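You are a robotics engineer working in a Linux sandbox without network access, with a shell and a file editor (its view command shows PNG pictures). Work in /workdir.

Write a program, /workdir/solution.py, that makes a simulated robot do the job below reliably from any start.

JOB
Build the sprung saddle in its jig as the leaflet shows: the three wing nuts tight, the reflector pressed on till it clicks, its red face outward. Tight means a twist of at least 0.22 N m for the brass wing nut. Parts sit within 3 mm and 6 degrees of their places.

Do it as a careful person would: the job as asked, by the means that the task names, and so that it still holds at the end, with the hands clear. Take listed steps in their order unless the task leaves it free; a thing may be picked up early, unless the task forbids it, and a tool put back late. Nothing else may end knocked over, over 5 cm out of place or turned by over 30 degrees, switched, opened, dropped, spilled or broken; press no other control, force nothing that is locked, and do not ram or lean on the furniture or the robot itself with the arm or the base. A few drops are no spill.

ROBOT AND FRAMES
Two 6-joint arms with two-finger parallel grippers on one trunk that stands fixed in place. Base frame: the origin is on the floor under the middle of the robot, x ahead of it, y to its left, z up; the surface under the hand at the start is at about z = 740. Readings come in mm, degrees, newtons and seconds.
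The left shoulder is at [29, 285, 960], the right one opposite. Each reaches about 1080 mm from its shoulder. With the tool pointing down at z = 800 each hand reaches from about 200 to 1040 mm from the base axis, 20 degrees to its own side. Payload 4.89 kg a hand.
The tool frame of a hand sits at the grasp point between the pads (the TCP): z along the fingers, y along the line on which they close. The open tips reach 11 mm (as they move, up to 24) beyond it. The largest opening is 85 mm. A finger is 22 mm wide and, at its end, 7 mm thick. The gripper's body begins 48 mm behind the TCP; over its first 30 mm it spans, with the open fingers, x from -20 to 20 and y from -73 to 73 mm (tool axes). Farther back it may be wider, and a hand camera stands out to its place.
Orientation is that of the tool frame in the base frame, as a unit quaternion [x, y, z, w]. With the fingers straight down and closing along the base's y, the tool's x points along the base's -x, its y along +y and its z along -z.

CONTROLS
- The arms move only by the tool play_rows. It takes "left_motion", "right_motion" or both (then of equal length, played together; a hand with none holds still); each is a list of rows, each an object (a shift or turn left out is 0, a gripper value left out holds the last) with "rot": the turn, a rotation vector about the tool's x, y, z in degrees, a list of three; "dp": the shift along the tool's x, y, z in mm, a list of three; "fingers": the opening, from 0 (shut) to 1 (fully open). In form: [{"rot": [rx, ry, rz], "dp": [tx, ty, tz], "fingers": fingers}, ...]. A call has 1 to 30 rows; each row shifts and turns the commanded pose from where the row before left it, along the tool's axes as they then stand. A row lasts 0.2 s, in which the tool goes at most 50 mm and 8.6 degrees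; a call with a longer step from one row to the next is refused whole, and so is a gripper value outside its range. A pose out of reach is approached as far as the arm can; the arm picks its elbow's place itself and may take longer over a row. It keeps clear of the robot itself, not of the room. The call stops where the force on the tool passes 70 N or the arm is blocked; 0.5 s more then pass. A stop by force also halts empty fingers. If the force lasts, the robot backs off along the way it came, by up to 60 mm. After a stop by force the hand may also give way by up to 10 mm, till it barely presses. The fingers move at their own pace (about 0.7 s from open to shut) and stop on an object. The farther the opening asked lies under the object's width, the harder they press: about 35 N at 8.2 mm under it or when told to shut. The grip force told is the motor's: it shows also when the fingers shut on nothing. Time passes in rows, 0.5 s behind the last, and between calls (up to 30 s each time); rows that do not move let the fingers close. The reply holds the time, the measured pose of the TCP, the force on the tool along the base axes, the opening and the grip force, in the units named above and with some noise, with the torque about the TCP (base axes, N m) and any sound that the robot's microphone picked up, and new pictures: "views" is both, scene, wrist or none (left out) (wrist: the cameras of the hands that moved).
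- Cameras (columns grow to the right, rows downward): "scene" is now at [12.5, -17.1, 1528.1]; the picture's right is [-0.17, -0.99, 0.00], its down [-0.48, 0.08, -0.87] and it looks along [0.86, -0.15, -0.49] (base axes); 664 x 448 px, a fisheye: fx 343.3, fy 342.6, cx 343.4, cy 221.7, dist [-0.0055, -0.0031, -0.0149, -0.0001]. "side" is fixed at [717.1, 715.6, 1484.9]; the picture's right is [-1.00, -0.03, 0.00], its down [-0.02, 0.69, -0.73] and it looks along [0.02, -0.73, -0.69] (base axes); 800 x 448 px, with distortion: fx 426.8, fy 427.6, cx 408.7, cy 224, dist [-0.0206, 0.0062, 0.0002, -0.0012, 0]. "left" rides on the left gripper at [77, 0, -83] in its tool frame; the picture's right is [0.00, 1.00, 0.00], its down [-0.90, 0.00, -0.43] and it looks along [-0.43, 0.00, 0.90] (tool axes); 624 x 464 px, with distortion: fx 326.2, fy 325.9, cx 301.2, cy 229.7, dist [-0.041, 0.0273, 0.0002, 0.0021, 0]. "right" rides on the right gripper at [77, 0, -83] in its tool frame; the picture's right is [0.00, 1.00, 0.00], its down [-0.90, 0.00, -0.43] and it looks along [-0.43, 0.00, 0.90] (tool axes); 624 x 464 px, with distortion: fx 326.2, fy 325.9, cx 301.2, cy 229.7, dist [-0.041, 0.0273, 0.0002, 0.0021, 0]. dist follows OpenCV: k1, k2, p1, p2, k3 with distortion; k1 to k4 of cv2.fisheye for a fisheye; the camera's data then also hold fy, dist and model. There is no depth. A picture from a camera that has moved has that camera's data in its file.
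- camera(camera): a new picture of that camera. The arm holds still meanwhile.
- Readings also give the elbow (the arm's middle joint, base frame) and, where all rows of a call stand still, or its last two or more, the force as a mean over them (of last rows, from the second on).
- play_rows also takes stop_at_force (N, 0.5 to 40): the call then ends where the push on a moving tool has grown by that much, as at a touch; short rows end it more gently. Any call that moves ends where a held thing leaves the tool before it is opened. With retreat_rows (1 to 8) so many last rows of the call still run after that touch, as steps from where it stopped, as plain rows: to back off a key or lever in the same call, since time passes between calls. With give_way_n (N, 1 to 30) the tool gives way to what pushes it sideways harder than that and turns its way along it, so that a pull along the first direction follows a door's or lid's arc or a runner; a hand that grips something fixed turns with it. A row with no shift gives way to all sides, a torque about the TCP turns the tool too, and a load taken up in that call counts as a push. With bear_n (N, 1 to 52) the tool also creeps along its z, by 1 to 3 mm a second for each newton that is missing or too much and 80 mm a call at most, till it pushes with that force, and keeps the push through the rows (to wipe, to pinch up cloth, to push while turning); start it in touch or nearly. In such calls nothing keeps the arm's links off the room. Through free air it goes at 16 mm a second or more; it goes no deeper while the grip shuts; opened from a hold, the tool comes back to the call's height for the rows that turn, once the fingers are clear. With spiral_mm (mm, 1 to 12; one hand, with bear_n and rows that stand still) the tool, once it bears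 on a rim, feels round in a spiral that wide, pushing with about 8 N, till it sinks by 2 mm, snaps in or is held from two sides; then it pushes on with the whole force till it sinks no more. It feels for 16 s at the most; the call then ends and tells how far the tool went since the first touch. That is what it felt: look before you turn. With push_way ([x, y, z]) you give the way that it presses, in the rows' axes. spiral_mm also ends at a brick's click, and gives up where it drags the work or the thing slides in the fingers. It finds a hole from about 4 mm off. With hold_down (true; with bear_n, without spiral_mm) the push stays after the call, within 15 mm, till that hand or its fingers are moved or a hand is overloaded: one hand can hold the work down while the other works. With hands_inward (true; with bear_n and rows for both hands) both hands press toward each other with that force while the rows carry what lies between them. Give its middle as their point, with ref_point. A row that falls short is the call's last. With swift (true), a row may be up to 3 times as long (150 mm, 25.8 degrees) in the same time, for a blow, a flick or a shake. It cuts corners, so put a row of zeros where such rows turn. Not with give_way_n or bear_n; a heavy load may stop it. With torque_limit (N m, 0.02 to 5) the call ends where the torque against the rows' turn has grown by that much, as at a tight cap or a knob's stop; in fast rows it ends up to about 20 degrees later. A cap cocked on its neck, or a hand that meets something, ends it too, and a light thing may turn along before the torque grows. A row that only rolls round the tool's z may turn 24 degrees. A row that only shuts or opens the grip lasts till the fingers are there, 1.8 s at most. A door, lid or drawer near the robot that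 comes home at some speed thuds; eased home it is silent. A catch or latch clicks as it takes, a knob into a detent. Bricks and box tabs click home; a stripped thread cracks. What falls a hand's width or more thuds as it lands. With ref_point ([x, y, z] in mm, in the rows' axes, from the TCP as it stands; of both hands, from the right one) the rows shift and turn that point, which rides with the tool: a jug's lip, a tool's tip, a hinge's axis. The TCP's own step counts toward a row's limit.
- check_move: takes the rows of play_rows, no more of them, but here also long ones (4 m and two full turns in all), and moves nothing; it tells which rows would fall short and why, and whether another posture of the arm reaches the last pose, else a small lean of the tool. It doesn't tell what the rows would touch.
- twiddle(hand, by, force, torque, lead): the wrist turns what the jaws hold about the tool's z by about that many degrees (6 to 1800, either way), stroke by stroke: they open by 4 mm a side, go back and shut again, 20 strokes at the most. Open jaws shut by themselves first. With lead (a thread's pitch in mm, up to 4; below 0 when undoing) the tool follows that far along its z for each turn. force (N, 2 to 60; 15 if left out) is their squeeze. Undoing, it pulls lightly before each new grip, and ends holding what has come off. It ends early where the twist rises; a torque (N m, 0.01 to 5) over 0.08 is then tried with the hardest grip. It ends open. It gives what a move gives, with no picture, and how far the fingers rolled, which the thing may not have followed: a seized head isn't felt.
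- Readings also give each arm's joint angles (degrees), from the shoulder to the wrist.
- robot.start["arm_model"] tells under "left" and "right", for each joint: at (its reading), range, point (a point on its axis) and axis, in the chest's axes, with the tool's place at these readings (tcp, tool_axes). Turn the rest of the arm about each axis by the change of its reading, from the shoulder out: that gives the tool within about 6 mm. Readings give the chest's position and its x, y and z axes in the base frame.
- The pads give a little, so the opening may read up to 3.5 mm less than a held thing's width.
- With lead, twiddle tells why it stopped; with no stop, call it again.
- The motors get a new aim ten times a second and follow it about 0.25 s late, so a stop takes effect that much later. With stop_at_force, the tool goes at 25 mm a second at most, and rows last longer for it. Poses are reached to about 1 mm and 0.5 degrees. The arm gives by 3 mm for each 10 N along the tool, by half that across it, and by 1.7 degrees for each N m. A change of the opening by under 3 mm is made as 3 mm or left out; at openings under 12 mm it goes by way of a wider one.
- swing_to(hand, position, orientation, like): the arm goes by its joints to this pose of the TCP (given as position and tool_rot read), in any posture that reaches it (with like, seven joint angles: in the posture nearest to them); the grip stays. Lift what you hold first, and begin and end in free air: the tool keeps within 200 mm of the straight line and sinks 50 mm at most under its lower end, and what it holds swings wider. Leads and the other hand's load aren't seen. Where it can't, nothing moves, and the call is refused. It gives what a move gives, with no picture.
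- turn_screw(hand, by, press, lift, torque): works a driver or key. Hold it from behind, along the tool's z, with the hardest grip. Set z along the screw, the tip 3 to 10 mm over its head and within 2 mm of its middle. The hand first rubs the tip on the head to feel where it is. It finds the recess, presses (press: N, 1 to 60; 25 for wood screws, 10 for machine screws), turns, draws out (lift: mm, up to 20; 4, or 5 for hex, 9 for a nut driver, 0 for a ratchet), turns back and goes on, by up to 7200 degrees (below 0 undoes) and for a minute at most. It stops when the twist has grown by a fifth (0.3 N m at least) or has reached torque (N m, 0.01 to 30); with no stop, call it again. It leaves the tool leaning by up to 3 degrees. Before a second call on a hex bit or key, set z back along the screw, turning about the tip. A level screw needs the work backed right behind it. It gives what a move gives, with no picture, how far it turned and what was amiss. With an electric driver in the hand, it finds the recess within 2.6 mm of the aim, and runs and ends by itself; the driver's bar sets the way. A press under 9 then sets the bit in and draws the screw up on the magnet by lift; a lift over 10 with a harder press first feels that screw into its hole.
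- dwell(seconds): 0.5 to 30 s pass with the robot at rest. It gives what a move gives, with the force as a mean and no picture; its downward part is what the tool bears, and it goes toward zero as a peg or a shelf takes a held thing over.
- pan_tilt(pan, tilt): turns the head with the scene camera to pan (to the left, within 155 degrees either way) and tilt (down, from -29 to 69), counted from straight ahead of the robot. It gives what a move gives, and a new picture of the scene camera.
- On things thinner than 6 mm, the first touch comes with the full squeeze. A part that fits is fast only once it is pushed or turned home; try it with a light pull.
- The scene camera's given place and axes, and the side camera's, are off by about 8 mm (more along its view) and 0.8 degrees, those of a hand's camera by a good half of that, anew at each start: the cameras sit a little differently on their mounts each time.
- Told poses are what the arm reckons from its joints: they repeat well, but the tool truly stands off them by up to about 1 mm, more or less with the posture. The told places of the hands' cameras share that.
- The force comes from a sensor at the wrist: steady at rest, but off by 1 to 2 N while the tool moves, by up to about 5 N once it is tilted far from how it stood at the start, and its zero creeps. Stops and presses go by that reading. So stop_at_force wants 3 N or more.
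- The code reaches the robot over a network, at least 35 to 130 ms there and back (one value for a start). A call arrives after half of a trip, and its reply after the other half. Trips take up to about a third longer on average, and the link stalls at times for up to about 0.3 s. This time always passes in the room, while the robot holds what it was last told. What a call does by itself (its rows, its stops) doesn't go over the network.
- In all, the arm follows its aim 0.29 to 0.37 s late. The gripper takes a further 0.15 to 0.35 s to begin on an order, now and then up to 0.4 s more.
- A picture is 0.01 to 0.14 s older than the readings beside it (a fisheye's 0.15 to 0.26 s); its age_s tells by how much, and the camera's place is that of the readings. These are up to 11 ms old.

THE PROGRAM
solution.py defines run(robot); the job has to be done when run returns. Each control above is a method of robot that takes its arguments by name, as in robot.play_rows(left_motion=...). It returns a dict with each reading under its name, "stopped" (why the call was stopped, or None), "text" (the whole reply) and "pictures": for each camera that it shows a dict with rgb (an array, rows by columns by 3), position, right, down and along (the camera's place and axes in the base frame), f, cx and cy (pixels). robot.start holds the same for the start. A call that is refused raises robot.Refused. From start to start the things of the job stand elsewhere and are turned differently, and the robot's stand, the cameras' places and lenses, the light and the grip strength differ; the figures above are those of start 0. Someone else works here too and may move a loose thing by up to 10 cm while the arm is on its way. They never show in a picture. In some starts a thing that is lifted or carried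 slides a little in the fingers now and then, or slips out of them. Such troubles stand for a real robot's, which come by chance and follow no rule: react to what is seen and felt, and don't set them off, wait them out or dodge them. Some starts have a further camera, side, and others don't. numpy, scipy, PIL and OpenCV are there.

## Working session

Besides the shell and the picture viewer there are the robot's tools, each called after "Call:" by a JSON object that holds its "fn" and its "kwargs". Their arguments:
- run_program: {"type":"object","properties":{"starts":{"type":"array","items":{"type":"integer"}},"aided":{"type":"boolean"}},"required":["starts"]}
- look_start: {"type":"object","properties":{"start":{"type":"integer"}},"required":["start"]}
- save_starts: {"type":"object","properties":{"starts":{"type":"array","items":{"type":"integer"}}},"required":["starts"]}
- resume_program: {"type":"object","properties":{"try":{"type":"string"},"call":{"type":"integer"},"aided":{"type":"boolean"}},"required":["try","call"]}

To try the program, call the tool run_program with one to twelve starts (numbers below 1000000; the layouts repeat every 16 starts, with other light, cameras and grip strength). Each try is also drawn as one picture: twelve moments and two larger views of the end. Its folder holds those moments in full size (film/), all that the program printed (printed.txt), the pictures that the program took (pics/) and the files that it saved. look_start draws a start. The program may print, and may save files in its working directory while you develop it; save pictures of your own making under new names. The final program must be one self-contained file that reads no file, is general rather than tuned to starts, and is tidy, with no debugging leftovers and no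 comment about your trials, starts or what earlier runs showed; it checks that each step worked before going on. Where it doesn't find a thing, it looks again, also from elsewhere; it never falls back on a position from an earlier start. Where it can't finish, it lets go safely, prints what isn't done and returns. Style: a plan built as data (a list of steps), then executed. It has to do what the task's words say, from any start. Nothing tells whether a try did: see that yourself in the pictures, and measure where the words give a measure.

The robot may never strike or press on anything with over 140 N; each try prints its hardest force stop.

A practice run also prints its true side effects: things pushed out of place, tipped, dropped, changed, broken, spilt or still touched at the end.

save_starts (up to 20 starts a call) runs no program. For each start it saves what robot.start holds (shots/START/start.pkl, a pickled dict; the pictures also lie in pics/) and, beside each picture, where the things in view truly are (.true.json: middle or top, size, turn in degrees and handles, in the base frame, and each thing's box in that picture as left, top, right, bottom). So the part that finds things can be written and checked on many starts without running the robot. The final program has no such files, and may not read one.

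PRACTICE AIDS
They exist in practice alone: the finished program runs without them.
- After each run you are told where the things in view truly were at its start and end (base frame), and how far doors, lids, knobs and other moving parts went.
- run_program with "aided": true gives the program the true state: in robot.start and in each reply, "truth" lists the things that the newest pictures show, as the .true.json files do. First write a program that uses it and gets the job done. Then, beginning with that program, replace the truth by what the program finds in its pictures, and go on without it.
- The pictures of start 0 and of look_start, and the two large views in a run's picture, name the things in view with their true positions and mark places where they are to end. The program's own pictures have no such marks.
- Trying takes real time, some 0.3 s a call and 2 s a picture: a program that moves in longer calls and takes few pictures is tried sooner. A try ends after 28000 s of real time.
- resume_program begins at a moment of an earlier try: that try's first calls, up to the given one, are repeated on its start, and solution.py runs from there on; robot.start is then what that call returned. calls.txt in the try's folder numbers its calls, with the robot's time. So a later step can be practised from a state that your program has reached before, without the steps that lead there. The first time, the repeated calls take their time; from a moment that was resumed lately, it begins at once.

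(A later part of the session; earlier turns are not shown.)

View /workdir/tmp/o.png

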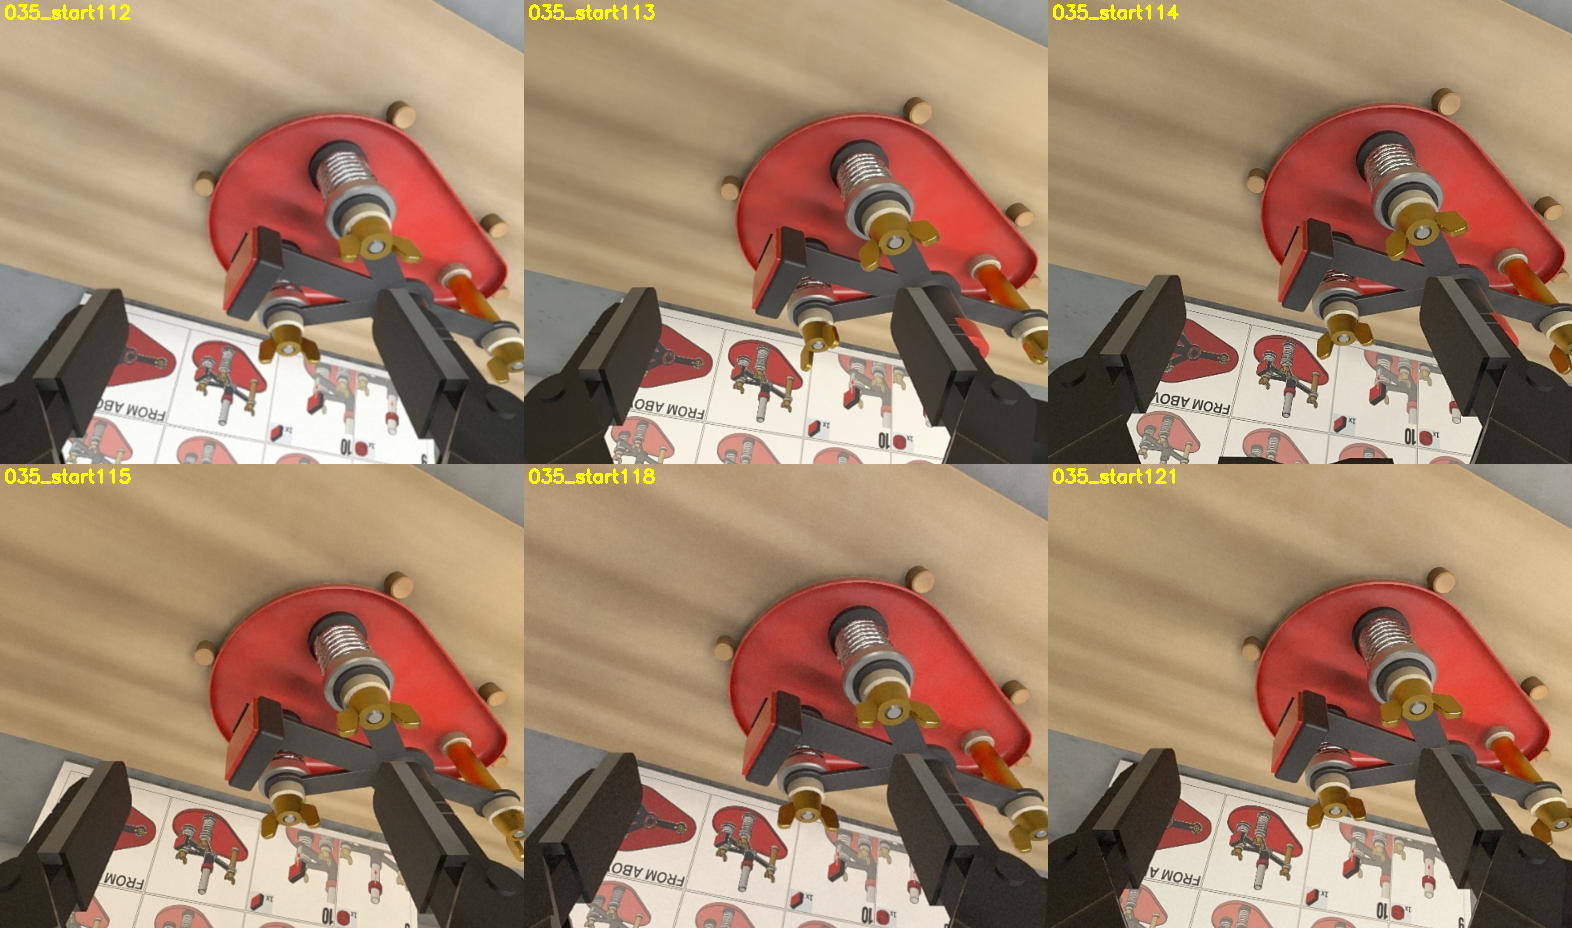

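```bash
cd /workdir && cmp solution.py tmp/final_034.py && echo same && python -m py_compile solution.py && echo compiles && wc -l solution.py && grep -nE "open\(|pickle|imread|imwrite|truth" solution.py | head
```

```text
same
compiles
1854 solution.py
```

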